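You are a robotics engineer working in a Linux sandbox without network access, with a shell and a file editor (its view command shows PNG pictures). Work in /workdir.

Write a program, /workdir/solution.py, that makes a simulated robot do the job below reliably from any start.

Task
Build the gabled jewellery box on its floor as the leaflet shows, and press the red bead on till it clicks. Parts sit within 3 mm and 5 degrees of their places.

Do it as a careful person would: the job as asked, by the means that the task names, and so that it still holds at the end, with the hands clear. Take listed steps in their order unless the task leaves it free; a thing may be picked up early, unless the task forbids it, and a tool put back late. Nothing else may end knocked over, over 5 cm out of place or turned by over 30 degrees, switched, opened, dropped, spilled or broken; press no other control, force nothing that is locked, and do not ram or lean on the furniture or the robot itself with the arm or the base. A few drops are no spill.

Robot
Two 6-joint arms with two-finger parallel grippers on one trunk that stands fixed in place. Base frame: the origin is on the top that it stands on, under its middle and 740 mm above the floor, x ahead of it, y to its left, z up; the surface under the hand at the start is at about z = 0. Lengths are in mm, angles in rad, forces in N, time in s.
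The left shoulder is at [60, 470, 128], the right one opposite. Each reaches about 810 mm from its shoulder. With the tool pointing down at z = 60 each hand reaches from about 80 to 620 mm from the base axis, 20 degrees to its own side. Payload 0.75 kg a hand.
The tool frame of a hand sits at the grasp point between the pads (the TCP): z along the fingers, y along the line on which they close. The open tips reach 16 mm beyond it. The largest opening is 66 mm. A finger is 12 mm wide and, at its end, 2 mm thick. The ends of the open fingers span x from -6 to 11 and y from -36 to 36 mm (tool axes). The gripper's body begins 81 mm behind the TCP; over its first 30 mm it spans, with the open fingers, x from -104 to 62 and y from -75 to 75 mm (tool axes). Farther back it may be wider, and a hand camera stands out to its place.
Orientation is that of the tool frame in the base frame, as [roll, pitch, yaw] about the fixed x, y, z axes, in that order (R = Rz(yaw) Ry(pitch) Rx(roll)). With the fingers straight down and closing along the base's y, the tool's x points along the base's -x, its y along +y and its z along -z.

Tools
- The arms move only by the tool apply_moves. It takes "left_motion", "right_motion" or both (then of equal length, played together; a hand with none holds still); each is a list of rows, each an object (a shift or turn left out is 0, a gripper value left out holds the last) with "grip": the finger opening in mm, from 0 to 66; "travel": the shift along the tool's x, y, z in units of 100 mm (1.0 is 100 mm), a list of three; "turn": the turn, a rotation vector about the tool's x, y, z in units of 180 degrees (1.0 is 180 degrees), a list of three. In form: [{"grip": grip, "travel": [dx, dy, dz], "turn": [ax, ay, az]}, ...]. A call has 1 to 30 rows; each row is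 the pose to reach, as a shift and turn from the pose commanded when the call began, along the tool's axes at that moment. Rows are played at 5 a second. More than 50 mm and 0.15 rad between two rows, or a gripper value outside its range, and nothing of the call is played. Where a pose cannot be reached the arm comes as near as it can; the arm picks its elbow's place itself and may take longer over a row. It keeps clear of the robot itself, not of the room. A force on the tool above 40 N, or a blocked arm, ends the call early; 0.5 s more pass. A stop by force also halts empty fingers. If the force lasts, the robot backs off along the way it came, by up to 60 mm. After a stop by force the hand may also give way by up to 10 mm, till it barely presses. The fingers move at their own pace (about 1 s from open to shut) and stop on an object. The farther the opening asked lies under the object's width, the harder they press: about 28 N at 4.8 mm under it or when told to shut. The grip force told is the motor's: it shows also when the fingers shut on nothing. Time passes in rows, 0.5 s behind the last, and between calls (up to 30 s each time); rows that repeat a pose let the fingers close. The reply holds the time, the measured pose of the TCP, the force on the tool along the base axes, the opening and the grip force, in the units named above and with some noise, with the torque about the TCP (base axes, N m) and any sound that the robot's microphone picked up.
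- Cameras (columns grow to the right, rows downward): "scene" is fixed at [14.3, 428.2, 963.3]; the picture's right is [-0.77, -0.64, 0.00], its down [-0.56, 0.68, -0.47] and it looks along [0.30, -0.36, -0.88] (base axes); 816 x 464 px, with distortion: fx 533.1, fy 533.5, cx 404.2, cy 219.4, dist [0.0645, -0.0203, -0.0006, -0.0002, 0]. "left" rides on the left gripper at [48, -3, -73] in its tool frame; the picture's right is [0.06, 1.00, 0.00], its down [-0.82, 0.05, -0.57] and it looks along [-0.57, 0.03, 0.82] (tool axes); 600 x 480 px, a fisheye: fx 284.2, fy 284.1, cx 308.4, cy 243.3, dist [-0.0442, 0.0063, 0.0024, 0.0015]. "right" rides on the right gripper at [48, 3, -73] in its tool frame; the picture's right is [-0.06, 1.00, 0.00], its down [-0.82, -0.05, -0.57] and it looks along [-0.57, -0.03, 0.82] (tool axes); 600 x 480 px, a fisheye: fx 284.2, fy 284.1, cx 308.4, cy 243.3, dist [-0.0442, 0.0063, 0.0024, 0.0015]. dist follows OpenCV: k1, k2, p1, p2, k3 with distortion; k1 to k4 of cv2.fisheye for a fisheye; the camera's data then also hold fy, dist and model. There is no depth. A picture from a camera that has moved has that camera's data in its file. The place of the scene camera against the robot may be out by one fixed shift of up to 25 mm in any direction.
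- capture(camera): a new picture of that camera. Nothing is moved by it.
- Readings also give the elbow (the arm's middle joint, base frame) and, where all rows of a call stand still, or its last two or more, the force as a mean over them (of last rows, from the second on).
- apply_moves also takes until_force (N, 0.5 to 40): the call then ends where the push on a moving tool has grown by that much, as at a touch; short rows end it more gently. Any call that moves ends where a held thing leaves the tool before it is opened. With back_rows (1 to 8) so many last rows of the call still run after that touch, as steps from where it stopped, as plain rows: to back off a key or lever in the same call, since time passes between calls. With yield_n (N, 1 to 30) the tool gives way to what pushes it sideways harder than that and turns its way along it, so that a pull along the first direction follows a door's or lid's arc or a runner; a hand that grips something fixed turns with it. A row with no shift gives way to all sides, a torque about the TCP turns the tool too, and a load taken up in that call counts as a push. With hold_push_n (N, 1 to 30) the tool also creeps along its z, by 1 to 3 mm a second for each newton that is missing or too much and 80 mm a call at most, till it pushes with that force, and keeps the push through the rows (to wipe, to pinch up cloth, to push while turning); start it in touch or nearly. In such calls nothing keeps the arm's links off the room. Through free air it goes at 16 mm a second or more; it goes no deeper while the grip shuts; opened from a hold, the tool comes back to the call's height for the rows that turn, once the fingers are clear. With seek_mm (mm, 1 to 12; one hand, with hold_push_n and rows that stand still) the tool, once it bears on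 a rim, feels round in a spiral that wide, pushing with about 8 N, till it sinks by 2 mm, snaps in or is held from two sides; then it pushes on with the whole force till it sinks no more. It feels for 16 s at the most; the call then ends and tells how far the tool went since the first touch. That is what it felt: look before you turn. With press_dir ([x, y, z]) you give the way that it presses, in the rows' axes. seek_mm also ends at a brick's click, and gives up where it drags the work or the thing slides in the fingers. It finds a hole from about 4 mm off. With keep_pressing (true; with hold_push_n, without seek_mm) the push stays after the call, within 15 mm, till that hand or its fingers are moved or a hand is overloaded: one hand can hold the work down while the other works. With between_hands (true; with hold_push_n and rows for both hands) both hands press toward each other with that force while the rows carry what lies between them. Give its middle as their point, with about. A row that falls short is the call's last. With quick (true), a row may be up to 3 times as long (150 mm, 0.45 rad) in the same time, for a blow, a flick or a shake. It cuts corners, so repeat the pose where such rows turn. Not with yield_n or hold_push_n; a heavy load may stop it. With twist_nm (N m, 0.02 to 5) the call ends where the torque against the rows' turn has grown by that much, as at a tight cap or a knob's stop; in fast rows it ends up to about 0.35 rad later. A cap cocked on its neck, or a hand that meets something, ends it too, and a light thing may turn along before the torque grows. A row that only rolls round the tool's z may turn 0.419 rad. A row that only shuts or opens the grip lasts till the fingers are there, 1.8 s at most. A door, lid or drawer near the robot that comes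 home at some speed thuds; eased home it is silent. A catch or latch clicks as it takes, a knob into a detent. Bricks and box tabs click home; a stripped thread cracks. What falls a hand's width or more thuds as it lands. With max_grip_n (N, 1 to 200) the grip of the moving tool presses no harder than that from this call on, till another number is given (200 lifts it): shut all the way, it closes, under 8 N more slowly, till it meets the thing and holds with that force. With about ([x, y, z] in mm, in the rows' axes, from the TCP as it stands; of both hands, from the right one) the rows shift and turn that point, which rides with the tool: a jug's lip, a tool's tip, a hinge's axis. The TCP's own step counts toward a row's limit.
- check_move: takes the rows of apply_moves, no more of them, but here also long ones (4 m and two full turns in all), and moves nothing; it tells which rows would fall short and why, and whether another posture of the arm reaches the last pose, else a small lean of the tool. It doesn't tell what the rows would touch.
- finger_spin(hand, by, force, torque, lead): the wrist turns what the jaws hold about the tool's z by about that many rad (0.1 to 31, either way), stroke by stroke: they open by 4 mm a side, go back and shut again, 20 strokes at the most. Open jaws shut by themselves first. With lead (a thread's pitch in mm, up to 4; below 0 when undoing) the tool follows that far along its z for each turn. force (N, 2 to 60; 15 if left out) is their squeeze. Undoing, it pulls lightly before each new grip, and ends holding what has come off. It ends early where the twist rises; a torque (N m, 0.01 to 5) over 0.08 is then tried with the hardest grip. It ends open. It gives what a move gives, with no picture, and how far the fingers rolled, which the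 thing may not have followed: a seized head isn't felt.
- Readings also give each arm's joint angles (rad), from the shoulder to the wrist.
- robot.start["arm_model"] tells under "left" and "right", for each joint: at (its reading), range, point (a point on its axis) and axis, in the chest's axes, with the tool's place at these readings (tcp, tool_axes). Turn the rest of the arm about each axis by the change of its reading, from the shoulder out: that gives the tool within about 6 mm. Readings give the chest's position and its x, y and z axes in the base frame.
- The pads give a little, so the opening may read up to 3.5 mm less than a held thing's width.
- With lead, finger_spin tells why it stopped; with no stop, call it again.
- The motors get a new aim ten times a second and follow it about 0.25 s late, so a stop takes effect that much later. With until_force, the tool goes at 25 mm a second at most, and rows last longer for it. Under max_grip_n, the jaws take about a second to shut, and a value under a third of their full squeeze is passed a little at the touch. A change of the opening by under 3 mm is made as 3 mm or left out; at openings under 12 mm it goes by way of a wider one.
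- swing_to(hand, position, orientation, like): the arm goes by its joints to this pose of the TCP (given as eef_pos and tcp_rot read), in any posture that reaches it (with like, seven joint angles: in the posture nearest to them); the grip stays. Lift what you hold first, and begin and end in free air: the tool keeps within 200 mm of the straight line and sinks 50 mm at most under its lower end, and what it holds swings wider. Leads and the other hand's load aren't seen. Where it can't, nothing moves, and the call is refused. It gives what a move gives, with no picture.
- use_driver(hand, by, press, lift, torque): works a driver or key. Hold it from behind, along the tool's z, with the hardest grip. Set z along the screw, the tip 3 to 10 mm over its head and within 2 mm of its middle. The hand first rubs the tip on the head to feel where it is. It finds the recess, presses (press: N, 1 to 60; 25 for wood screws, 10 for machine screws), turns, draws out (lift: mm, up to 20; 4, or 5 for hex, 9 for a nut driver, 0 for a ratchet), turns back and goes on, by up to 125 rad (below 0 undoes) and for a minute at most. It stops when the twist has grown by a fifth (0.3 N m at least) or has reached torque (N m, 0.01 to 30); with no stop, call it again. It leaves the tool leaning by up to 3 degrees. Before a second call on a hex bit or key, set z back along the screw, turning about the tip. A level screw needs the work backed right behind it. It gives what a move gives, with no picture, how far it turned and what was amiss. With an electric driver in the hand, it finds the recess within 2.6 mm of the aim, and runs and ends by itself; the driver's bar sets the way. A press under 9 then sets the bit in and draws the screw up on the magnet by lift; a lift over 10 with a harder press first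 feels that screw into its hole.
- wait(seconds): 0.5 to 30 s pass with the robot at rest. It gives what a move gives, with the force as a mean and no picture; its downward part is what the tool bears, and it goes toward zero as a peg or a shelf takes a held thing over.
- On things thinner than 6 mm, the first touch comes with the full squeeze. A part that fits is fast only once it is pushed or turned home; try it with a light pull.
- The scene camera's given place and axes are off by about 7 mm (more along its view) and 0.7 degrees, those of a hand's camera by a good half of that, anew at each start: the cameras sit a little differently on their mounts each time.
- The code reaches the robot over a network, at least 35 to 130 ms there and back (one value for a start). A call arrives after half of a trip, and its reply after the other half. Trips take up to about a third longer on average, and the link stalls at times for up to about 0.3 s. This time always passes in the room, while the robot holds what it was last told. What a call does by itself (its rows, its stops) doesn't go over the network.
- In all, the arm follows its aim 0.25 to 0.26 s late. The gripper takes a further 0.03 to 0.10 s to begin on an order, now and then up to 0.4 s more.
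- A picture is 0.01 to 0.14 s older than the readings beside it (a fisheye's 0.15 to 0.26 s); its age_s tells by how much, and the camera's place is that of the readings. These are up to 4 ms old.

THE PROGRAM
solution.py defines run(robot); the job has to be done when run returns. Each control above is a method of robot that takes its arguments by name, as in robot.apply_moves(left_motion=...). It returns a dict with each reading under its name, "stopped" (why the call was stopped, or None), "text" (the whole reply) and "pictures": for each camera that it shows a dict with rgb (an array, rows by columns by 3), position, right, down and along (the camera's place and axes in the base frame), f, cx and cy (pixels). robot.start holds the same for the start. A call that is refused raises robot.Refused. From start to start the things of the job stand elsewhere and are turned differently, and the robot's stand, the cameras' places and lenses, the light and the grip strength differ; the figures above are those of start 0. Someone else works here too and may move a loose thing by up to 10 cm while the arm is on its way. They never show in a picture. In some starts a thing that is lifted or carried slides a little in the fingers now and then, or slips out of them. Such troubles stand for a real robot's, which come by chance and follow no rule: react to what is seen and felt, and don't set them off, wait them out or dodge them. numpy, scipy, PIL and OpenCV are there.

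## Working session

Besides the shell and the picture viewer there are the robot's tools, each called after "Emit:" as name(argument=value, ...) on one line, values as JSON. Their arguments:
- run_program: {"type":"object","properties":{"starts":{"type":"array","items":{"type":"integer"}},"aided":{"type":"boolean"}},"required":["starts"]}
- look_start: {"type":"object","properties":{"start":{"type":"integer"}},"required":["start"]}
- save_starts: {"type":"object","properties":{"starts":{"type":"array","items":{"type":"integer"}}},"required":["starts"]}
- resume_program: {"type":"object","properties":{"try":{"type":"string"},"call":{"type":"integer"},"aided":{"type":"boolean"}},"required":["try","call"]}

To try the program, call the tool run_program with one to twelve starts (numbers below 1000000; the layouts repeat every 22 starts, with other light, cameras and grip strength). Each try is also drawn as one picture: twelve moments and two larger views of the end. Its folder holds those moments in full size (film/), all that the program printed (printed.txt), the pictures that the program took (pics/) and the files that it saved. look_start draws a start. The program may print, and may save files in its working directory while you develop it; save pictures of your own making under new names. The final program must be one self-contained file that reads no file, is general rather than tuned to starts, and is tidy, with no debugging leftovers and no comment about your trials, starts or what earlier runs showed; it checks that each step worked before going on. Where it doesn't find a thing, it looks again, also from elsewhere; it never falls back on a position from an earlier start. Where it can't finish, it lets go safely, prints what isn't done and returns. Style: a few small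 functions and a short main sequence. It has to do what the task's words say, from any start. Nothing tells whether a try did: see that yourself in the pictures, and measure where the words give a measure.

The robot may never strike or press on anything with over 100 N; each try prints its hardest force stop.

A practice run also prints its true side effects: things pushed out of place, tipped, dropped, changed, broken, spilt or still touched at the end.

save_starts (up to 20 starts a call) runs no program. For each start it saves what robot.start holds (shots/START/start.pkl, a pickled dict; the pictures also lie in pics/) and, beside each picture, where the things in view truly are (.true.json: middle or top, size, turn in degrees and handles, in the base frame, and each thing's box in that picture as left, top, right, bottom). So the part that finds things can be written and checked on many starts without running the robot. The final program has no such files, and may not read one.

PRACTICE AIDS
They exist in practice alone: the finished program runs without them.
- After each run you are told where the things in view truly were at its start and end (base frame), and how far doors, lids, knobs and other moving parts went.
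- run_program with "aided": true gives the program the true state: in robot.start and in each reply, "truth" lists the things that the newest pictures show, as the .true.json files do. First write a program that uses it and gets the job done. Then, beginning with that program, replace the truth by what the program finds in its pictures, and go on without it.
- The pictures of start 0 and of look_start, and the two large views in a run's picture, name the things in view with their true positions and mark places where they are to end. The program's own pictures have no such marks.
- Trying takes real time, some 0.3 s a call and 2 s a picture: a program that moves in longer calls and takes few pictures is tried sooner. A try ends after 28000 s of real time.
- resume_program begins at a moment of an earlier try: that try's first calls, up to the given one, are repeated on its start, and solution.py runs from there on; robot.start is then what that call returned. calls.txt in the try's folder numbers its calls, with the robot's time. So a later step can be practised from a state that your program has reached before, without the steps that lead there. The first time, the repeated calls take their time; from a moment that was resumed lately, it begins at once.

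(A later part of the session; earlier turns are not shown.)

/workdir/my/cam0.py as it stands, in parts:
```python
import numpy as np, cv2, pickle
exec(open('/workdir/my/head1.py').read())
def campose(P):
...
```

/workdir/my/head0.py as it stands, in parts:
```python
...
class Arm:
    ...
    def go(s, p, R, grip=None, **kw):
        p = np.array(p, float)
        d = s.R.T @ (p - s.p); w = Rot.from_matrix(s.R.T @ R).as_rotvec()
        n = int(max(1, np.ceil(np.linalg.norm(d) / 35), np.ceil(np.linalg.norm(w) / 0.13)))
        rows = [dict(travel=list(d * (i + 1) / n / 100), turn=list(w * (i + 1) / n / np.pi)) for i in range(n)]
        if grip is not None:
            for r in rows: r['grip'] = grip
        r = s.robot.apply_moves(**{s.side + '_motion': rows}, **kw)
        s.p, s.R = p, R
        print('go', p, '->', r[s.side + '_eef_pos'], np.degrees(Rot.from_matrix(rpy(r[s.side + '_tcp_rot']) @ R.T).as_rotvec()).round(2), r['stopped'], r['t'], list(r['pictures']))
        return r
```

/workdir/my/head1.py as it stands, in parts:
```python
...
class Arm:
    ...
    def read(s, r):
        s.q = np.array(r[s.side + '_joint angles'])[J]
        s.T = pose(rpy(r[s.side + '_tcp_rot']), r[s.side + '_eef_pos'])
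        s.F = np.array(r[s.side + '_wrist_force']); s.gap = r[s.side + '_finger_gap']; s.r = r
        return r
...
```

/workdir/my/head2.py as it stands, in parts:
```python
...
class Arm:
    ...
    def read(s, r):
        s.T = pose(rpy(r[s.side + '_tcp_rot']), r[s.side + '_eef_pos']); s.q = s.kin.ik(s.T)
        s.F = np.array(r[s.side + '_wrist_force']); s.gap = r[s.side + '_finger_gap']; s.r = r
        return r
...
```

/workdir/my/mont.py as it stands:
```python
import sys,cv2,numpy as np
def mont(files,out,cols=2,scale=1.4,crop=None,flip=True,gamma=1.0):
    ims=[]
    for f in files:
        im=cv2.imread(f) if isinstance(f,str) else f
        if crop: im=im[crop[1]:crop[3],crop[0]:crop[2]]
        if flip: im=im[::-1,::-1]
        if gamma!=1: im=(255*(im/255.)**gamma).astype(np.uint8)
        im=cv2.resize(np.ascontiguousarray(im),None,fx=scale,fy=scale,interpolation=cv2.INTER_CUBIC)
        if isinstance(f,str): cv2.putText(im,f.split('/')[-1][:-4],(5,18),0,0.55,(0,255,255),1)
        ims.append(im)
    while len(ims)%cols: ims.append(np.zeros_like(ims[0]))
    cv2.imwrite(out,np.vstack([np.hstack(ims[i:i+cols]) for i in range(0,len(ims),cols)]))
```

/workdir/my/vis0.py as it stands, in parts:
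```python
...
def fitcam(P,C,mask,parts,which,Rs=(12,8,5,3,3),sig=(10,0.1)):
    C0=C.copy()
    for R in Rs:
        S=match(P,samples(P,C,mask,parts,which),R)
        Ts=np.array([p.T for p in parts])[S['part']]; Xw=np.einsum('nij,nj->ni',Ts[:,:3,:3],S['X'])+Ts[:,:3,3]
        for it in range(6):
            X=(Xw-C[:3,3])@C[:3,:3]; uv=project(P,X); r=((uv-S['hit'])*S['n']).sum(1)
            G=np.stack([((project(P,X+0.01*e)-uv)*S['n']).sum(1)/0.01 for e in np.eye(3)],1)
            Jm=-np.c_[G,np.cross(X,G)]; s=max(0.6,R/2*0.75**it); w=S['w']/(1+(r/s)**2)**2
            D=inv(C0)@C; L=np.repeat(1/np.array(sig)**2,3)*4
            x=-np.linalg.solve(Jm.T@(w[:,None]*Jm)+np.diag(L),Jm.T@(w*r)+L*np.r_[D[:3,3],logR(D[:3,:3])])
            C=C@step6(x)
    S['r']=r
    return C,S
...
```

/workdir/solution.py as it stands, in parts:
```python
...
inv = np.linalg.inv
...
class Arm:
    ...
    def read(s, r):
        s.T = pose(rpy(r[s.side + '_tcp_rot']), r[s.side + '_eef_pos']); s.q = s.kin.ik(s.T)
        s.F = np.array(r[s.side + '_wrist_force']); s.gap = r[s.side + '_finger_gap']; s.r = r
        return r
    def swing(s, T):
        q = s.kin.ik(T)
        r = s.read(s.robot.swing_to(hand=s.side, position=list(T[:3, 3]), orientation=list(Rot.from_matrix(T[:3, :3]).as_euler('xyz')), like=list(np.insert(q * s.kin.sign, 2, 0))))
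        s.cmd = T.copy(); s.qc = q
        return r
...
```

```bash
mkdir -p /workdir/src /workdir/dev && cd /workdir
cat > build.sh <<'EOF'
#!/bin/bash
cd /workdir
cat src/*.py > lib.py
cat lib.py "$@" > solution.py
python3 -c "import ast;ast.parse(open('solution.py').read())"
EOF
chmod +x build.sh
cat > src/10_geom.py <<'EOF'
"""Builds the gabled jewellery box and presses its bead on.

The world frame is that of the kit: its origin lies on the table under the middle of the box's floor.
Each arm calibrates itself against the kit, and each part is measured in the fingers by both hand
cameras before it is put in. Lengths are in mm, angles in rad unless they are named degrees.
"""
import itertools

import cv2
import numpy as np
from numpy.linalg import inv, norm
from scipy.optimize import least_squares
from scipy.spatial import ConvexHull, cKDTree
from scipy.spatial.transform import Rotation

X, Y, Z = np.eye(3)
SIGNS = (-1, 1)
RANDOM = np.random.default_rng(0)


# ---------------------------------------------------------------- poses

def pose(R=np.eye(3), p=(0., 0., 0.)):
    R, p = np.asarray(R), np.asarray(p)
    T = np.zeros(np.broadcast_shapes(R.shape[:-2], p.shape[:-1]) + (4, 4))
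    T[..., :3, :3], T[..., :3, 3], T[..., 3, 3] = R, p, 1
    return T


def shifted(T, d):
    return pose(p=d) @ T


def spin(vector):
    vector = np.array(vector, float)
    return Rotation.from_rotvec(vector.reshape(-1, 3)).as_matrix().reshape(vector.shape + (3,))


def turn(axis, degrees):
    return spin(np.multiply.outer(np.radians(degrees), axis))


def twist(x):
    """The pose for a shift and a rotation vector."""
    x = np.asarray(x, float)
    return pose(spin(x[..., 3:]), x[..., :3])


def untwist(T):
    vector = Rotation.from_matrix(T[..., :3, :3].reshape(-1, 3, 3)).as_rotvec()
    return np.concatenate([T[..., :3, 3], vector.reshape(T.shape[:-2] + (3,))], -1)


def apply(T, points):
    return points @ np.swapaxes(T[..., :3, :3], -1, -2) + T[..., None, :3, 3]


def unit(v):
    return v / (norm(v, axis=-1, keepdims=True) + 1e-12)


def gap_between(A, B):
    """Distance and angle in degrees between two poses."""
    x = untwist(inv(A) @ B)
    return norm(x[..., :3], axis=-1), np.degrees(norm(x[..., 3:], axis=-1))


def between(A, B, shares):
    """Poses along the straight way from A to B."""
    x = np.multiply.outer(shares, untwist(inv(A) @ B))
    return A @ twist(x)


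def pointing(azimuth, tilt):
    """A tool's axes, tilted from straight down toward an azimuth, with its camera underneath (degrees)."""
    return turn(Z, azimuth) @ turn(Y, -np.asarray(tilt)) @ np.diag([-1., 1., -1.])


# ---------------------------------------------------------------- shapes

MATERIALS = {'table': (170, 173, 175), 'blue': (100, 125, 155), 'brown': (140, 98, 72), 'pale': (215, 190, 140),
             'red': (185, 72, 65), 'dark': (25, 22, 22), 'felt': (85, 40, 48), 'pine': (205, 180, 140),
             'edge': (110, 90, 70), 'robot': (35, 35, 33)}
KIND = {name: i for i, name in enumerate(MATERIALS)}
COLOURS = np.array(list(MATERIALS.values()), float)


def block(*spans):
    """Corners of a block; a single number stands for a span from minus to plus that much."""
    return np.array(list(itertools.product(*[(-a, a) if np.isscalar(a) else a for a in spans])), float)


def lathe(*rings, sides=16):
    a = np.arange(sides) * 2 * np.pi / sides
    return np.vstack([np.c_[r * np.cos(a), r * np.sin(a), np.full(sides, z)] for r, z in rings])


def join(*corners):
    return np.vstack(corners)


class Shape:
    """A union of convex solids, each given as (material, corners); 'a/b' is a on top and b at the sides."""

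    def __init__(self, solids, spacing=2.5):
        self.corners = np.vstack([corners for _, corners in solids])
        self.low, self.high = self.corners.min(0), self.corners.max(0)
        planes, kinds, edges, self.first, done = [], [], [], [], 0
        for material, corners in solids:
            faces = ConvexHull(corners).equations
            faces = faces[np.unique(faces.round(4) + 0., axis=0, return_index=True)[1]]
            on = np.abs(corners @ faces[:, :3].T + faces[:, 3]) < 1e-3
            for i, j in itertools.combinations(range(len(corners)), 2):
                shared = np.flatnonzero(on[i] & on[j])
                if len(shared) == 2:
                    edges.append((done + i, done + j, *(len(planes) + shared)))
            self.first.append(len(planes))
            done += len(corners)
            kinds += [KIND[material.split('/')[0 if face[2] > 0.9 else -1]] for face in faces]
            planes += list(faces)
        self.planes, self.kinds, self.edges = np.array(planes), np.array(kinds), np.array(edges)
        self.solid = np.searchsorted(self.first, np.arange(len(planes)), 'right') - 1
        self.points, self.faces = self.skin(solids, spacing)

    def skin(self, solids, spacing):
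        """Points spread evenly over the outer surface, and the faces that they lie on."""
        points, faces = [], []
        for f, plane in enumerate(self.planes):
            corners = solids[self.solid[f]][1]
            rim = corners[np.abs(corners @ plane[:3] + plane[3]) < 1e-3]
            centre = rim.mean(0)
            axes = np.linalg.svd(rim - centre)[2][:2]
            flat = (rim - centre) @ axes.T
            steps = [np.linspace(a + 0.2, b - 0.2, int((b - a) / spacing) + 2) for a, b in zip(flat.min(0), flat.max(0))]
            grid = np.stack(np.meshgrid(*steps), -1).reshape(-1, 2) @ axes + centre
            own = self.planes[self.solid == self.solid[f]]
            grid = grid[(grid @ own[:, :3].T + own[:, 3]).max(1) < 0.01]
            grid = grid[self.depth(grid + 0.05 * plane[:3]) < 0]
            points.append(grid)
            faces += [f] * len(grid)
        return np.vstack(points), np.array(faces)

    def depth(self, points):
        """How deep points lie inside; negative outside."""
        heights = self.planes[:, :3] @ points.T + self.planes[:, 3:]
        return -np.maximum.reduceat(heights, self.first).min(0)

    def cast(self, origin, rays):
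        """Distance and face at which rays from one point first meet the shape."""
        distance, face = np.full(len(rays), np.inf), np.zeros(len(rays), int)
        with np.errstate(divide='ignore', invalid='ignore'):
            a, b = (self.low - origin) / rays, (self.high - origin) / rays
            near = np.flatnonzero(np.maximum(np.minimum(a, b).max(1), 0) < np.maximum(a, b).min(1))
            if len(near):
                slope = self.planes[:, :3] @ rays[near].T
                t = -(self.planes[:, :3] @ origin + self.planes[:, 3])[:, None] / slope
                entries = np.where(slope < 0, t, -np.inf)
                enter = np.maximum.reduceat(entries, self.first)
                leave = np.minimum.reduceat(np.where(slope >= 0, t, np.inf), self.first)
                enter = np.where((enter < leave) & (enter > 0), enter, np.inf)
                distance[near] = enter.min(0)
                face[near] = np.where(self.solid[:, None] == enter.argmin(0), entries, -np.inf).argmax(0)
        return distance, face


class Part:
    def __init__(self, kind, shape, T):
        self.kind, self.shape, self.T = kind, shape, T

    def points(self):
        return apply(self.T, self.shape.points)

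    def middle(self):
        return apply(self.T, (self.shape.low + self.shape.high)[None] / 2)[0]


EOF
cat > src/20_kit.py <<'EOF'
# ---------------------------------------------------------------- the kit

BOARD_TOP, FLOOR_TOP, FRAME_FOOT = 12., 28., 104.
BOARD_X, BOARD_Y = (-165, 135), (-420, 420)
CORNERS = [(i * 41., j * 80.) for j in SIGNS for i in (1, -1)]
HOLDERS = {'post': [(x, 382) for x in (-79, -21, 37, 95)],
           'long wall': [(-75, -205), (-133, -205)],
           'short wall': [(-75, -352), (-133, -352)],
           'gable': [(-5, -352), (70, -352)]}


def board_solids():
    solids = [('blue/edge', block(BOARD_X, BOARD_Y, (0, BOARD_TOP))), ('brown', block(56, 95, (12, FLOOR_TOP)))]
    solids += [('dark', block(5, 5, (27, 28.02)) + [x, y, 0]) for x, y in CORNERS]
    for s in SIGNS:
        solids += [('pine', block((s * 56.5, s * 65.5), 66.5, (12, 20))),
                   ('pine', block(39.4, (s * 95.5, s * 104.5), (12, 20)))]
    sizes = {'post': (11, 11), 'long wall': (8.8, 60), 'short wall': (8.8, 28.4), 'gable': (8.8, 21.4)}
    for kind, places in HOLDERS.items():
        solids += [('pine', block(*sizes[kind], (12, 23)) + [x, y, 0]) for x, y in places]
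    return solids


def post_solids():
    """The origin lies under the shoulder; the grooves face -x and +y."""
    z = (0, 76)
    body = [block((-4, 8), (-8, 4), z), block((-8, -4), (-8, -3.25), z), block((3.25, 8), (4, 8), z),
            block((-8, -3.25), (3.25, 8), z)]
    return [('brown', corners) for corners in body] + [
        ('pale', lathe((3, 76), (3, 82.5), (2, 84))), ('pale', block(4, 4, (-10, 0)))]


def frame_solids():
    solids = [('brown', block(57, 95, (0, 8))), ('pale', block(8, 59, (8, 24)))]
    solids += [('dark', block(4, 4, (7, 8.02)) + [x, y, 0]) for x, y in CORNERS]
    for s in SIGNS:
        solids += [('brown', block((s * 57, s * 51.7), 95, (8, 14.6))),
                   ('dark', block(16, (s * 59, s * 65), (7, 8.02))),
                   ('pale', block(12, (s * 65, s * 71), (8, 17)))]
        solids += [('brown', block((s * 51.7, s * 42), (e * 89, e * 95), (8, 14.6))) for e in SIGNS]
    return solids


def gable_solids():
    """The origin lies under the shoulder."""
    outline = [(-43.6, 0), (43.6, 0), (-43.6, 3.6), (43.6, 3.6), (0, 47.2)]
    return [('pale', np.array([(x, y, z) for x in (-2.5, 2.5) for y, z in outline])),
            ('pale', block(2.5, 2, (42, 57))), ('pale', block(2.5, 15, (-8, 0)))]


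def panel_solids():
    """The eave, and the dormer's window, lie toward -x."""
    dormer = np.array([(x, y, z) for y in (-11, 11) for x, z in [(-17, 5), (22.7, 5), (2.9, 25)]])
    return [('red', block(31, 88, (0, 5))), ('pale', dormer)]


def insert_solids():
    solids = [('felt', block(36, 70, (0.1, 3))), ('brown', block(3.5, 66.7, (3, 52)))]
    for s in SIGNS:
        solids += [('pale', block((s * 37, s * 33.2), 70.5, (0, 26))),
                   ('pale', block(33.2, (s * 70.5, s * 66.7), (0, 26)))]
    return solids


def beam_solids():
    return [('brown', block(8.5, 88, (0, 10.6))), ('pale', lathe((2.5, 10.6), (2.5, 20), (1.8, 21)))] + [
        ('dark', block(3, 3, (9, 10.62)) + [0, s * 62, 0]) for s in SIGNS]


def bead_solids():
    return [('red', lathe((5.5, 0), (8, 4), (8, 12), (5.5, 16))), ('dark', lathe((3, -0.02), (3, 1)))]


SHAPES = {'board': Shape(board_solids(), 4), 'post': Shape(post_solids()), 'frame': Shape(frame_solids()),
          'long wall': Shape([('pale', block(2.5, 75, (0, 75)))]),
          'short wall': Shape([('pale', block(2.5, 36, (0, 75)))]),
          'gable': Shape(gable_solids()), 'panel': Shape(panel_solids()), 'insert': Shape(insert_solids()),
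          'beam': Shape(beam_solids()), 'bead': Shape(bead_solids(), 1.5)}


def at(x, y, z, degrees=0):
    return pose(turn(Z, degrees), (x, y, z))


def new_part(kind, T):
    return Part(kind, SHAPES[kind], T)


def standing_parts():
    """The board and the parts that stand in its holders."""
    heights = {'post': 23, 'long wall': 12, 'short wall': 12, 'gable': 20}
    return [new_part('board', pose())] + [new_part(kind, at(x, y, heights[kind]))
                                          for kind, places in HOLDERS.items() for x, y in places]


# ---------------------------------------------------------------- the gripper

FINGER = Shape([('robot', join(block((-7, 7), (-0.3, 3), (16.5,)), block((-28, 28), (-0.3, 40), (-81,))))], 4)
PALM = Shape([('robot', block((-104, 62), 75, (-125, -81))), ('robot', block(35, 35, (-230, -125)))], 10)


def hand_parts(tool, gap):
    return [Part('robot', FINGER, tool @ pose(np.diag([1., s, 1.]), (0, s * gap / 2, 0))) for s in SIGNS] + [
        Part('robot', PALM, tool)]


EOF
cat > src/30_vision.py <<'EOF'
# ---------------------------------------------------------------- pictures

def features(rgb):
    """Two hues and a damped brightness, on a log scale."""
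    r, g, b = np.moveaxis(np.log(np.asarray(rgb, np.float32) + 10), -1, 0)
    return np.stack([r - b, 2 * g - r - b, 0.1 * (r + g + b)], -1)


def picture_pose(picture):
    axes = np.array([picture['right'], picture['down'], picture['along']]).T
    return pose(Rotation.from_matrix(axes).as_matrix(), picture['position'])


class View:
    """A picture, its lens, the camera's pose with its spread (mm, rad), and the hands in the way."""

    def __init__(self, picture, T, spread, hands=()):
        self.rgb = picture['rgb'].astype(np.float32)
        self.focus = np.array([picture['f'], picture.get('fy', picture['f'])])
        self.centre = np.array([picture['cx'], picture['cy']])
        self.lens = np.array(picture['dist'])
        self.fisheye = len(self.lens) == 4
        self.T, self.expected, self.spread, self.hands = T, T, np.repeat(spread, 3), list(hands)
        self.size = np.array(self.rgb.shape[1::-1])

    def project(self, points):
        """Pixels of points in the camera's frame."""
        k, side = self.lens, points[..., :2]
        if self.fisheye:
            r = norm(side, axis=-1, keepdims=True) + 1e-9
            angle = np.arctan2(r, points[..., 2:])
            a = np.minimum(angle * angle, 2)
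            flat = side / r * angle * (1 + a * (k[0] + a * (k[1] + a * (k[2] + a * k[3]))))
        else:
            flat = side / np.maximum(points[..., 2:], 1)
            a = np.minimum((flat * flat).sum(-1, keepdims=True), 1.5)
            flat = flat * (1 + a * (k[0] + a * k[1]))
        return self.centre + self.focus * flat

    def rays(self, pixels):
        """Directions in the world of the rays through pixels."""
        k, flat = self.lens, (pixels - self.centre) / self.focus
        r = norm(flat, axis=-1, keepdims=True) + 1e-9
        true = r
        for _ in range(5):
            a = true * true
            true = r / (1 + a * (k[0] + a * (k[1] + (a * (k[2] + a * k[3]) if self.fisheye else 0))))
        angle = true if self.fisheye else np.arctan(true)
        return np.concatenate([flat / r * np.sin(angle), np.cos(angle)], -1) @ self.T[:3, :3].T

    def pixels(self, points):
        return self.project((points - self.T[:3, 3]) @ self.T[:3, :3])

    def shows(self, pixels):
        inside = ((pixels > 5) & (pixels < self.size - 6)).all(-1)
        return inside & (norm(pixels - self.size / 2, axis=-1) < 288) if self.fisheye else inside

    def trace(self, parts, pixels):
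        return trace(parts + self.hands, self.T[:3, 3], self.rays(pixels))


def trace(parts, origin, rays):
    """Distance, material and normal of what rays meet; the table if no part."""
    distance = origin[2] / np.maximum(-rays[:, 2], 0.02)
    kind, normal = np.zeros(len(rays), int), np.tile(Z, (len(rays), 1))
    for part in parts:
        R = part.T[:3, :3]
        reach, face = part.shape.cast((origin - part.T[:3, 3]) @ R, rays @ R)
        hit = reach < distance
        distance[hit], kind[hit] = reach[hit], part.shape.kinds[face[hit]]
        normal[hit] = part.shape.planes[face[hit], :3] @ R.T
    return distance, kind, normal


# ---------------------------------------------------------------- fitting edges

def outline_points(view, part, spacing):
    """Points along a part's silhouette and creases, in its frame, with their edges' directions."""
    shape, eye = part.shape, (inv(part.T) @ view.T)[:3, 3]
    front = shape.planes[:, :3] @ eye + shape.planes[:, 3] > 0
    one, other = shape.edges[:, 2], shape.edges[:, 3]
    sharp = (shape.planes[one, :3] * shape.planes[other, :3]).sum(1) < 0.8
    edges = shape.edges[(front[one] ^ front[other]) | (front[one] & front[other] & sharp)]
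    a, b = shape.corners[edges[:, 0]], shape.corners[edges[:, 1]]
    angle = norm(unit(a - eye) - unit(b - eye), axis=1)
    counts = np.clip(np.round(angle * view.focus[0] / spacing), 1, 60).astype(int)
    edge = np.repeat(np.arange(len(edges)), counts)
    share = (np.arange(len(edge)) - (np.cumsum(counts) - counts)[edge] + 0.5) / counts[edge]
    return a[edge] + share[:, None] * (b - a)[edge], unit(b - a)[edge]


def expected_edges(view, parts, used, free):
    """Where the model foretells a visible step in colour, and the colours on its two sides."""
    found = [outline_points(view, part, 3 if part in free else 6) for part in used]
    owner = np.repeat(np.arange(len(used)), [len(points) for points, _ in found])
    local = np.vstack([points for points, _ in found])
    world = np.vstack([apply(part.T, points) for part, (points, _) in zip(used, found)])
    along = np.vstack([ways @ part.T[:3, :3].T for part, (_, ways) in zip(used, found)])
    pixel = view.pixels(world)
    seen = view.shows(pixel)
    owner, local, world, along, pixel = owner[seen], local[seen], world[seen], along[seen], pixel[seen]
    across = unit(view.pixels(world + 0.05 * along) - pixel)[:, ::-1] * [-1, 1]
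    distance, kind, normal = view.trace(parts, np.vstack([pixel + k * across for k in (-0.05, 0.05, -2, 2)]))
    colour = features(COLOURS[kind] * (0.45 + 0.55 * np.clip(normal[:, 2:], 0, 1))).reshape(4, -1, 3)
    good = np.abs(distance.reshape(4, -1)[:2].min(0) - norm(world - view.T[:3, 3], axis=1)) < 1
    good &= norm(colour[1] - colour[0], axis=1) > 0.12
    good &= (np.abs(colour[:2] - colour[2:]).sum(2) < 0.07).all(0) & (kind.reshape(4, -1) != KIND['robot']).all(0)
    edges = dict(owner=owner, local=local, pixel=pixel, across=across, before=colour[0], after=colour[1])
    return {name: values[good] for name, values in edges.items()}


def find_edges(view, edges, reach):
    """Searches across each foretold edge for its step in colour; adds the pixel found and a weight."""
    half, across = 6, edges['across']
    offsets = np.arange(-reach - 3, reach + 3.01, 0.5)
    profile = 0
    for k in (-2, 0, 2):
        where = (edges['pixel'] + k * across[:, ::-1] * [1, -1])[:, None] + offsets[:, None] * across[:, None]
        profile = profile + cv2.remap(view.rgb, where.astype(np.float32), None, cv2.INTER_LINEAR) / 3
    total = np.concatenate([0 * profile[:, :1], np.cumsum(profile, 1)], 1)
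    c = np.arange(half, len(offsets) - half)
    before = (total[:, c - 1] - total[:, c - half]) / (half - 1)
    after = (total[:, c + half + 1] - total[:, c + 2]) / (half - 1)
    seen_before, seen_after = features(before), features(after)
    step = (edges['after'] - edges['before'])[:, None]
    strength = ((seen_after - seen_before) * step).sum(2) / (step * step).sum(2)
    miss = (seen_before - edges['before'][:, None]) ** 2 + (seen_after - edges['after'][:, None]) ** 2
    score = np.clip(strength, 0, 1.5) * np.exp(-miss @ [4, 4, 2] - 0.3 * (offsets[c] / reach) ** 2)
    rows, best = np.arange(len(score)), score.argmax(1)
    slope = ((profile[:, 2:] - profile[:, :-2]) * (after - before)[rows, best][:, None]).sum(2)
    place = offsets[c][best]
    for _ in range(3):
        weight = np.maximum(slope, 0) ** 2 * np.exp(-0.3 * (offsets[1:-1] - place[:, None]) ** 2) + 1e-9
        place = weight @ offsets[1:-1] / weight.sum(1)
    edges['found'] = edges['pixel'] + place[:, None] * across
    edges['weight'] = np.clip((score[rows, best] - 0.1) / 0.3, 0, 1)


def edge_errors(view, edges, used, frames):
    """Pixel errors of the edges, and their slopes against the camera's pose and each free part's."""
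    poses = np.array([part.T for part in used])[edges['owner']]
    world = np.einsum('nij,nj->ni', poses[:, :3, :3], edges['local']) + poses[:, :3, 3]
    seen = apply(inv(view.T), world)
    pixel = view.project(seen)
    pull = np.stack([((view.project(seen + 0.01 * e) - pixel) * edges['across']).sum(1) * 100 for e in (X, Y, Z)], 1)
    slopes = [-np.c_[pull, np.cross(seen, pull)]]
    for part, frame in frames.items():
        own = pull @ view.T[:3, :3].T @ frame[:3, :3] * (edges['owner'] == used.index(part))[:, None]
        slopes.append(np.c_[own, np.cross(apply(inv(frame), world), own)])
    return ((pixel - edges['found']) * edges['across']).sum(1), np.hstack(slopes)


def fit(views, parts, free=None, reaches=(8, 5, 3), trusted=None):
    """Fits the cameras' poses, and those of the free parts, to the edges in the views.

    free maps a part to a frame and its spread along and about that frame's axes. Gives, for each free part,
    the share of its edges that were found where the fit puts them.
    """
    free = free or {}
    used = [part for part in (trusted or parts) if part not in free] + list(free)
    starts = {part: inv(frame) @ part.T for part, (frame, _) in free.items()}
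    prior = np.concatenate([view.spread for view in views] + [spread for _, spread in free.values()]) ** -2.
    x = np.zeros((len(views) + len(free), 6))
    x[:len(views)] = [untwist(inv(view.expected) @ view.T) for view in views]
    frames = {part: frame for part, (frame, _) in free.items()}
    for reach in reaches:
        for view in views:
            view.edges = expected_edges(view, parts, used, free)
            if len(view.edges['owner']):
                find_edges(view, view.edges, reach)
        for k in range(6):
            normal, pull = np.diag(prior), prior * x.ravel()
            for i, view in enumerate(views):
                view.information, view.edges['good'] = np.zeros((6, 6)), np.zeros(0, bool)
                if len(view.edges['owner']):
                    error, slopes = edge_errors(view, view.edges, used, frames)
                    weight = 0.5 * view.edges['weight'] / (1 + (error / max(0.8, reach / 2 * 0.75 ** k)) ** 2) ** 2
                    own = np.r_[6 * i:6 * i + 6, 6 * len(views):x.size]
                    normal[np.ix_(own, own)] += (slopes.T * weight) @ slopes
                    pull[own] += slopes.T @ (weight * error)
                    still = weight * (view.edges['owner'] < len(used) - len(free))
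                    view.information = (slopes[:, :6].T * still) @ slopes[:, :6]
                    view.edges['good'] = (np.abs(error) < 1.2) & (view.edges['weight'] > 0.25)
            x -= np.linalg.solve(normal, pull).reshape(-1, 6)
            for view, row in zip(views, x):
                view.T = view.expected @ twist(row)
            for part, row in zip(free, x[len(views):]):
                frames[part] = free[part][0] @ twist(row)
                part.T = frames[part] @ starts[part]
    for view in views:
        view.match = view.edges['good'].sum() / (len(view.edges['good']) + 20)
    owner, good = (np.concatenate([view.edges[name] for view in views]) for name in ('owner', 'good'))
    return [good[owner == used.index(part)].sum() / ((owner == used.index(part)).sum() + 5) for part in free]


# ---------------------------------------------------------------- searching by colour

def colour_scores(view, step=2):
    """For each material, how well each pixel of the shrunk picture suits it (a floored log likelihood)."""
    small = cv2.resize(view.rgb, None, fx=1 / step, fy=1 / step, interpolation=cv2.INTER_AREA)
    seen = features(small)[:, :, None]
    miss = (seen - features(COLOURS * 0.85)) / [0.22, 0.16, 0.17]
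    return np.log(np.exp(-0.5 * (miss * miss).sum(-1)) + 0.02)


def look_up(view, scores, points, kinds, outside, step=2):
    """The scores, for their materials, of the pixels at which points in the camera's frame appear."""
    pixel = view.project(points)
    cell = np.clip((pixel + 0.5) / step, 0, np.array(scores.shape[1::-1]) - 1).astype(int)
    return np.where(view.shows(pixel), scores[cell[..., 1], cell[..., 0], kinds], outside)


def climb(score, spread, rounds=8, tries=300):
    """Random search for the six numbers that score best, in a spread that narrows."""
    best, spread = np.zeros(6), np.array(spread, float)
    for _ in range(rounds):
        x = best + spread * RANDOM.standard_normal((tries, 6))
        x[0] = best
        top = x[np.argsort(-score(x))[:tries // 12]]
        best, spread = top[0], 0.5 * spread + 0.5 * top.std(0)
    return best


def locate_camera(view, parts, spread):
    """Finds a camera's pose roughly, by where the board's colours lie; the spread is that of the board."""
    pixels = RANDOM.uniform(0, 1, (6000, 2)) * view.size
    pixels = pixels[view.shows(pixels)]
    distance, kinds, _ = view.trace(parts, pixels)
    points = view.T[:3, 3] + distance[:, None] * view.rays(pixels)
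    keep = (kinds != KIND['robot']) & (np.abs(points[:, 0] + 45) < 195) & (np.abs(points[:, 1]) < 470)
    points, kinds = points[keep][:700], kinds[keep][:700]
    scores = cv2.GaussianBlur(colour_scores(view), (0, 0), 1)
    scores[scores.argmax(-1) == KIND['robot']] = -2
    pivot = pose(p=points.mean(0))
    moved = lambda x: inv(view.T) @ pivot @ twist(x) @ inv(pivot)
    best = climb(lambda x: look_up(view, scores, apply(moved(x), points), kinds, -2).mean(1), spread, 10)
    view.T = inv(moved(best))


EOF
cat > dev/draw.py <<'EOF'
import pickle, json, glob, sys, time
sys.path.insert(0, '/workdir')
from lib import *
np.set_printoptions(precision=2, suppress=True, linewidth=200)
def overlay(view, parts, scale=1.4, hits=True, hands=True, gamma=0.8, crop=None, label=''):
    im = cv2.resize((255 * (np.clip(view.rgb[:, :, ::-1], 0, 255) / 255.) ** gamma).astype(np.uint8), None, fx=scale, fy=scale, interpolation=cv2.INTER_CUBIC)
    for p in parts + (view.hands if hands else []):
        sh = p.shape; A, B = sh.corners[sh.edges[:, 0]], sh.corners[sh.edges[:, 1]]
        n = np.clip(norm(B - A, axis=1) / 0.8, 2, 300).astype(int); e = np.repeat(np.arange(len(n)), n); fr = (np.arange(len(e)) - np.repeat(np.cumsum(n) - n, n) + 0.5) / n[e]
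        W = apply(p.T, A[e] + fr[:, None] * (B - A)[e]); uv = view.pixels(W); ok = view.shows(uv); W = W[ok]; uv = uv[ok]
        if not len(W): continue
        d = norm(W - view.T[:3, 3], axis=1)
        vis = trace(parts + view.hands, view.T[:3, 3], unit(W - view.T[:3, 3]))[0] > d - 0.3
        u = ((uv[vis] + 0.5) * scale - 0.5).round().astype(int); im[u[:, 1], u[:, 0]] = (255, 255, 0) if p.kind == 'robot' else (0, 255, 0)
    if hits and hasattr(view, 'edges') and 'found' in view.edges:
        for h, g in zip(view.edges['found'], view.edges['good']):
            cv2.circle(im, tuple(((h + 0.5) * scale - 0.5).round().astype(int).tolist()), 1, (255, 0, 255) if g else (0, 0, 255), -1)
    if crop is not None:
        c, r = (np.array(crop[0]) * scale).astype(int), int(crop[1] * scale)
        im = cv2.copyMakeBorder(im, r, r, r, r, cv2.BORDER_CONSTANT); c = np.clip(c, 0, np.array(im.shape[1::-1]) - 2 * r); im = im[c[1]:c[1] + 2 * r, c[0]:c[0] + 2 * r]
    if view.fisheye: im = im[::-1, ::-1].copy()
    cv2.putText(im, label, (4, 16), 0, 0.5, (0, 255, 255), 1)
    return im
def sheet(ims, cols=2, out='/workdir/my/a.png'):
    h, w = max(i.shape[0] for i in ims), max(i.shape[1] for i in ims)
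    ims = [cv2.copyMakeBorder(i, 0, h - i.shape[0], 0, w - i.shape[1], cv2.BORDER_CONSTANT) for i in ims]
    while len(ims) % cols: ims.append(np.zeros_like(ims[0]))
    cv2.imwrite(out, np.vstack([np.hstack(ims[i:i + cols]) for i in range(0, len(ims), cols)]))
def truth(s):
    return json.load(open(f'/workdir/shots/{s}/pics/000_scene.true.json'))['things']
EOF
cat > dev/t_board.py <<'EOF'
from draw import *
ims = []
for s in range(20):
    st = pickle.load(open(f'/workdir/shots/{s}/start.pkl', 'rb')); P = st['pictures']['scene']; t0 = time.time()
    parts = standing_parts(); base = pose(p=(-360, 70, 0))
    v = View(P, base @ picture_pose(P), (60, 0.2))
    locate_camera(v, parts, (50, 50, 5, 0.005, 0.005, 0.1)); v.expected = v.T; v.spread = np.repeat((20, 0.02), 3)
    fit([v], parts, reaches=(10, 6, 4, 3))
    B = v.T @ inv(picture_pose(P)); K = inv(B)
    col = []
    px = RANDOM.uniform(0, 1, (30000, 2)) * v.size; px = px[v.shows(px)]; d, k, n = v.trace(parts, px); W = v.T[:3, 3] + d[:, None] * v.rays(px)
    near = (abs(W[:, 0] + 50) < 180) & (abs(W[:, 1]) < 420); F = features(v.rgb[px[:, 1].astype(int), px[:, 0].astype(int)])
    for m in ('table', 'blue', 'brown', 'pale'): col.append(np.median(F[near & (k == KIND[m])], 0))
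    print(s, 'match %.2f' % v.match, untwist(K)[:3].round(), np.degrees(untwist(K)[3:]).round(1), '%.1fs' % (time.time() - t0), *col)
print(features(COLOURS[:4] * 0.85))
EOF
./build.sh && cd dev && python3 t_board.py
```

```text
0 match 0.75 [313. -60.   5.] [-0.2  0.4  0.1] 0.3s [0.01 0.   1.56] [-0.25 -0.03  1.39] [ 0.69 -0.04  1.41] [0.55 0.08 1.39]
1 match 0.55 [355. -61.  -2.] [ 0.8 -0.4  0.5] 0.2s [-0.01 -0.01  1.57] [-0.22 -0.04  1.4 ] [ 0.49 -0.05  1.37] [0.51 0.04 1.38]
2 match 0.57 [359. -64.  13.] [ 0.5 -0.4 -0.5] 0.3s [-0.09 -0.    1.51] [-0.3  -0.04  1.29] [ 0.69 -0.07  1.26] [0.59 0.07 1.26]
3 match 0.59 [309. -38.   8.] [ 0.8  0.4 -0.2] 0.3s [-0.04 -0.    1.59] [-0.3  -0.01  1.44] [ 0.45 -0.01  1.37] [0.54 0.08 1.39]
4 match 0.58 [373. -68.   7.] [0.6 0.3 0.3] 0.3s [0.01 0.   1.52] [-0.28  0.    1.35] [ 0.35 -0.01  1.23] [0.67 0.1  1.24]
5 match 0.66 [340. -86.  -1.] [ 0.2  0.5 -0. ] 0.3s [-0.04 -0.    1.58] [-0.32 -0.01  1.44] [ 0.6  -0.03  1.45] [0.5  0.08 1.4 ]
6 match 0.59 [328. -72.  17.] [ 0.9 -0.1 -0.2] 0.3s [ 0.06 -0.01  1.47] [-0.23 -0.03  1.41] [0.11 0.   1.33] [0.69 0.1  1.39]
7 match 0.72 [325. -77.  10.] [0.  0.6 0.1] 0.3s [-0.06  0.03  1.6 ] [-0.32  0.04  1.42] [0.64 0.03 1.43] [0.56 0.14 1.41]
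8 match 0.16 [380. -53.   2.] [ 1.1 -0.4 -4.3] 0.3s [0.05 0.02 1.47] [0.04 0.01 1.32] [ 0.2  -0.01  1.1 ] [0.29 0.06 1.26]
9 match 0.79 [340. -58.  -4.] [0.1 0.2 0.3] 0.3s [0.05 0.04 1.51] [-0.22  0.02  1.36] [ 0.81 -0.02  1.3 ] [0.76 0.16 1.3 ]
10 match 0.76 [313. -56.  -0.] [ 0.5  0.4 -0.5] 0.3s [0.02 0.   1.59] [-0.18 -0.02  1.4 ] [ 0.76 -0.05  1.39] [0.68 0.16 1.49]
11 match 0.58 [349. -48.   5.] [ 0.2 -0.3  0.2] 0.3s [0.13 0.03 1.5 ] [-0.1   0.01  1.38] [0.35 0.04 1.39] [0.8  0.16 1.46]
12 match 0.83 [404. -46.  11.] [ 0.1 -0.3  0.4] 0.4s [0.01 0.03 1.53] [-0.26  0.01  1.33] [ 0.76 -0.03  1.32] [0.78 0.15 1.23]
13 match 0.70 [348. -59.  -4.] [-0.3 -0.4  0.3] 0.3s [0.04 0.02 1.45] [-0.19  0.01  1.31] [ 0.69 -0.01  1.27] [0.76 0.13 1.37]
14 match 0.80 [321. -92.  -4.] [-0.3  0.7 -0.2] 0.3s [-0.06  0.    1.59] [-0.33 -0.01  1.43] [ 0.66 -0.04  1.35] [0.61 0.12 1.36]
15 match 0.57 [351. -57.  11.] [ 0.2 -0.3  0.3] 0.3s [-0.13  0.03  1.47] [-0.33  0.    1.35] [0.   0.02 1.27] [0.6  0.11 1.31]
16 match 0.10 [338. -32. -12.] [-0.9  1.1 13.4] 0.3s [0.09 0.05 1.45] [0.04 0.05 1.34] [0.27 0.06 1.29] [0.3  0.1  1.42]
17 match 0.81 [342. -82.  -5.] [ 0.1  0.2 -0.8] 0.3s [-0.01  0.02  1.57] [-0.3   0.02  1.41] [ 0.68 -0.03  1.36] [0.59 0.12 1.38]
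18 match 0.67 [336. -78.   0.] [ 0.  -0.4  0.2] 0.3s [ 0.03 -0.04  1.4 ] [-0.25 -0.06  1.36] [ 0.58 -0.06  1.35] [0.62 0.09 1.46]
19 match 0.59 [354. -57.  17.] [ 0.1 -1.   0.8] 0.3s [-0.08  0.02  1.57] [-0.29 -0.02  1.38] [ 0.64 -0.05  1.33] [0.57 0.09 1.36]
[[-0.03  0.01  1.52]
 [-0.4   0.    1.43]
 [ 0.59 -0.05  1.37]
 [ 0.4   0.17  1.53]]
```

```bash
cd /workdir/my && python3 -c "
from mont import mont
mont(['../shots/%d/pics/000_scene.png'%i for i in (8,16,15,6)],'a.png',scale=1.0,flip=False)"
```

```text
(no output)
```

View /workdir/my/a.png

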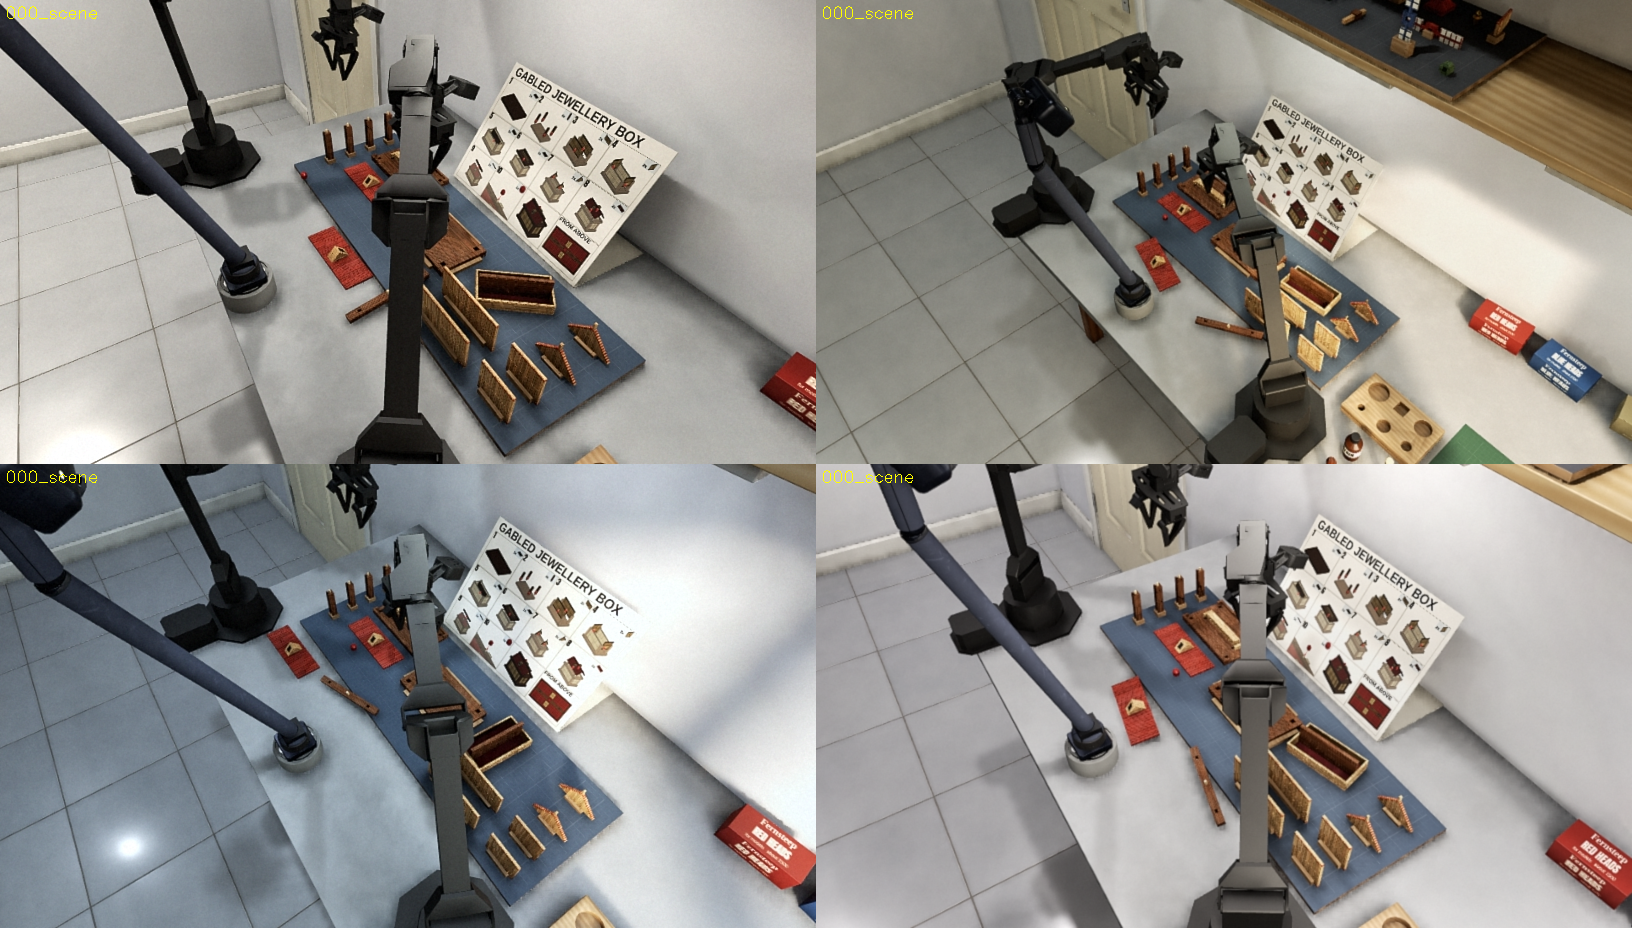

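```bash
cd /workdir && python3 - <<'EOF'
import pickle,numpy as np
np.set_printoptions(precision=2,suppress=True,linewidth=200)
A=[]
for s in range(20):
    st=pickle.load(open(f'shots/{s}/start.pkl','rb')); A.append(np.r_[st['left_eef_pos'],st['right_eef_pos'],st['left_joint angles'],st['right_joint angles']])
A=np.array(A); print(A.min(0),A.max(0),sep='\n'); print(st.keys())
EOF
cat > src/40_arm.py <<'EOF'
# ---------------------------------------------------------------- the arms

UPPER_ARM, FOREARM, HAND, BEND = 305.85, 300., 199.7, 0.196
LOWEST = np.array([-2.9, -1.7, 0.1, -2.9, -1.7, -2.9])
HIGHEST = np.array([2.9, 1.17, 3.0, 2.9, 2.1, 2.9])
CALIBRATION_SPREAD = np.array([80, 80, 6, 0.03, 0.03, 0.2] + [0.05] * 6 + [4, 4, 4, 0.008, 0.008, 0.008])


def chain(q):
    """Elbow, wrist and tool pose, seen from the shoulder."""
    angle = np.moveaxis(np.degrees(q), -1, 0)
    waist = turn(Z, angle[0])
    forearm = waist @ turn(Y, angle[1] + angle[2])
    R = forearm @ turn(Z, angle[3]) @ turn(Y, angle[4]) @ turn(Z, angle[5])
    elbow = (waist @ turn(Y, angle[1] + np.degrees(BEND)))[..., 2] * UPPER_ARM
    wrist = elbow + forearm[..., 2] * FOREARM
    return elbow, wrist, pose(R, wrist + R[..., 2] * HAND)


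def solve_chain(T, roll=0.):
    """Joint angles for tool poses seen from the shoulder, with the forearm rolled nearest to roll."""
    wrist = T[..., :3, 3] - HAND * T[..., :3, 2]
    span = norm(wrist, axis=-1)
    fold = np.arccos(np.clip((span ** 2 - UPPER_ARM ** 2 - FOREARM ** 2) / (2 * UPPER_ARM * FOREARM), -1, 1))
    lean = np.arccos(wrist[..., 2] / span) - np.arctan2(FOREARM * np.sin(fold), UPPER_ARM + FOREARM * np.cos(fold))
    waist = np.arctan2(wrist[..., 1], wrist[..., 0])
    W = np.swapaxes(turn(Z, np.degrees(waist)) @ turn(Y, np.degrees(lean + fold)), -1, -2) @ T[..., :3, :3]
    s = np.where(W[..., 0, 2] * np.cos(roll) + W[..., 1, 2] * np.sin(roll) < 0, -1, 1)
    return np.stack([waist, lean - BEND, fold + BEND, np.arctan2(s * W[..., 1, 2], s * W[..., 0, 2]),
                     s * np.arccos(np.clip(W[..., 2, 2], -1, 1)), np.arctan2(s * W[..., 2, 1], -s * W[..., 2, 0])], -1)


def droop(q, heading):
    """How far the motors' aim has to lie beyond q, for sag and for friction in the joints' heading."""
    elbow, wrist, tool = chain(q)
    load = norm((elbow + wrist + 0.5 * tool[:3, 3])[:2]) / 1000
    sag = np.array([0, -1.4 * load, -0.6, 0, -0.1, 0])
    friction = np.array([0.3, 0.15 + 0.7 * load, 0.5, 0.2, 0.2, 0.2])
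    return np.radians(sag + friction * heading)


class Arm:
    """One arm. Its readings differ from the truth by a calibration that it learns from its own pictures."""

    def __init__(self, robot, side):
        self.robot, self.side, self.sign = robot, side, 1 if side == 'left' else -1
        self.shoulder = pose(p=(60, 470 * self.sign, 128))
        self.q, self.heading = np.zeros(6), np.zeros(6)
        self.read(robot.start)
        self.aim = self.reached = self.q
        self.mount = inv(self.shoulder @ chain(self.q)[2]) @ picture_pose(robot.start['pictures'][side])
        self.errors, self.sightings, self.balance = np.zeros(18), [], np.ones(3)

    def read(self, reply):
        R = Rotation.from_euler('xyz', reply[self.side + '_tcp_rot']).as_matrix()
        roll = -self.sign * reply[self.side + '_joint angles'][4]
        self.q = solve_chain(inv(self.shoulder) @ pose(R, reply[self.side + '_eef_pos']), roll)
        self.gap, self.force = reply[self.side + '_finger_gap'], np.array(reply[self.side + '_wrist_force'])
        return reply

    def root(self, errors=None):
        return pose(p=(-350, 70, 0)) @ self.shoulder @ twist((self.errors if errors is None else errors)[:6])

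    def tool(self, q=None, errors=None):
        errors = self.errors if errors is None else errors
        return self.root(errors) @ chain((self.q if q is None else q) + errors[6:12])[2]

    def camera(self, q=None, errors=None):
        errors = self.errors if errors is None else errors
        return self.tool(q, errors) @ self.mount @ twist(errors[12:])

    def joints(self, T, roll=0.):
        return solve_chain(inv(self.root()) @ T, roll) - self.errors[6:12]

    def learn(self, view):
        """Refits the calibration with the camera's pose that a view has given."""
        variance = inv(view.information + np.diag([1e-3] * 3 + [10] * 3)) + np.diag([0.15] * 3 + [3e-6] * 3)
        self.sightings.append((view.q, inv(view.T), np.linalg.cholesky(inv(variance)).T))
        q, seen, weights = (np.array(column) for column in zip(*self.sightings))

        def misfit(errors):
            miss = np.einsum('nij,nj->ni', weights, untwist(seen @ self.camera(q, errors)))
            miss /= (1 + (miss * miss).sum(1, keepdims=True) / 20) ** 0.25
            return np.r_[miss.ravel(), errors / CALIBRATION_SPREAD]
        self.errors = least_squares(misfit, self.errors, x_scale=CALIBRATION_SPREAD, max_nfev=8).x

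    def swing(self, q):
        """Goes straight through joint space to q."""
        self.heading = np.clip(self.heading + (q - self.q) / 0.01, -1, 1)
        aim = q + droop(q, self.heading)
        T = self.shoulder @ chain(aim)[2]
        mirror = np.array([-self.sign, 1, 1, -self.sign, 1, -self.sign])
        self.read(self.robot.swing_to(hand=self.side, position=T[:3, 3].tolist(),
                                      orientation=Rotation.from_matrix(T[:3, :3]).as_euler('xyz').tolist(),
                                      like=np.insert(aim * mirror, 2, 0).tolist()))
        self.aim, self.reached = aim, self.q

    def rest(self, seconds=0.5):
        self.read(self.robot.wait(seconds=seconds))

    def look(self, other, spread=(1, 0.004)):
        picture = self.read(self.robot.capture(camera=self.side))['pictures'][self.side]
        view = View(picture, self.balance, self.camera(), spread, self.hand() + other.hand())
        view.q, view.arm = self.q, self
        return view

    def hand(self):
        return hand_parts(self.tool(), self.gap)


EOF
python3 - <<'EOF'
import re
p='/workdir/src/30_vision.py'; s=open(p).read()
a=s.index('class View:'); b=s.index('    def pixels(self')
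s=s[:a]+'''class View:
    """A fisheye picture, the camera's pose with its spread (mm, rad), and the hands that are in the way."""

    def __init__(self, picture, balance, T, spread, hands):
        self.rgb = (picture['rgb'] * balance).astype(np.float32)
        self.focus = np.array([picture['f'], picture['fy']])
        self.centre = np.array([picture['cx'], picture['cy']])
        self.lens = np.r_[picture['dist'][::-1], 1]
        self.T, self.expected, self.spread, self.hands = T, T, np.repeat(spread, 3), hands
        self.size = np.array(self.rgb.shape[1::-1])

    def project(self, points):
        """Pixels of points in the camera's frame."""
        r = norm(points[..., :2], axis=-1, keepdims=True) + 1e-9
        angle = np.arctan2(r, points[..., 2:])
        return self.centre + self.focus * points[..., :2] / r * angle * np.polyval(self.lens, np.minimum(angle ** 2, 2))

    def rays(self, pixels):
        """Directions in the world of the rays through pixels."""
        flat = (pixels - self.centre) / self.focus
        angle = r = norm(flat, axis=-1, keepdims=True) + 1e-9
        for _ in range(5):
            angle = r / np.polyval(self.lens, angle ** 2)
        return np.concatenate([flat / r * np.sin(angle), np.cos(angle)], -1) @ self.T[:3, :3].T

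'''+s[b:]
s=s.replace("""        return inside & (norm(pixels - self.size / 2, axis=-1) < 288) if self.fisheye else inside""","""        return inside & (norm(pixels - self.size / 2, axis=-1) < 288)""")
open(p,'w').write(s)
EOF
sed -i 's/if view.fisheye: im/im/' dev/draw.py
cat > dev/x_cal.py <<'EOF'
import pickle
def run(robot):
    arms = [Arm(robot, 'left'), Arm(robot, 'right')]; log = []
    def go(a, p, az, tilt, roll=0):
        s = a.sign; a.swing(a.joints(pose(pointing(az * s, tilt) @ turn(Z, roll * s), (p[0] - 350, p[1] * s + 70, p[2]))))
    def snap(a, tag):
        a.rest(); r = a.read(robot.capture(camera=a.side)); o = arms[a is arms[0]]; o.read(r)
        log.append(dict(tag=tag, side=a.side, pic=r['pictures'][a.side], q=a.q, gap=a.gap, oq=o.q, ogap=o.gap, aim=a.aim, heading=a.heading))
    for a in arms[::-1]: go(a, (250, 480, 270), 0, 0)
    for a in arms:
        for p, az, tilt in [((280, 260, 270), -60, -15), ((280, 300, 200), 40, 0), ((310, 130, 200), -90, 15), ((230, 60, 210), -10, 25), ((370, 340, 190), -150, 5), ((370, 100, 190), -75, 45), ((210, 280, 190), 15, 35)]:
            go(a, p, az, tilt); snap(a, 'cal')
        go(a, (250, 480, 270), 0, 0)
    L, R = arms
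    go(R, (300, 130, 200), -90, 40)
    for roll in (0, 45, 90, -90):
        go(L, (300, 60, 230), -90, 25, roll); snap(R, 'hand')
    pickle.dump((log, robot.start), open('log.pkl', 'wb'))
EOF
./build.sh dev/x_cal.py
```

```text
[ 282.1   215.2   223.8   283.2  -592.2   202.      0.14   -0.25    0.      1.29   -0.      1.57    0.14   -0.34   -0.07    0.      0.27   -0.      1.49   -0.34]
[401.8  427.3  336.6  403.    -2.   265.2    0.85   0.05   0.     1.67   0.     1.95   0.85   1.12   0.83   0.     1.74   0.     2.06   1.11]
dict_keys(['stopped', 'text', 't', 'left_eef_pos', 'left_tcp_rot', 'left_wrist_force', 'left_ft_torque', 'left_finger_gap', 'left_grip_force', 'left_joint angles', 'left_elbow', 'right_eef_pos', 'right_tcp_rot', 'right_wrist_force', 'right_ft_torque', 'right_finger_gap', 'right_grip_force', 'right_joint angles', 'right_elbow', 'chest position', 'chest axes', 'pictures', 'arm_model'])
```

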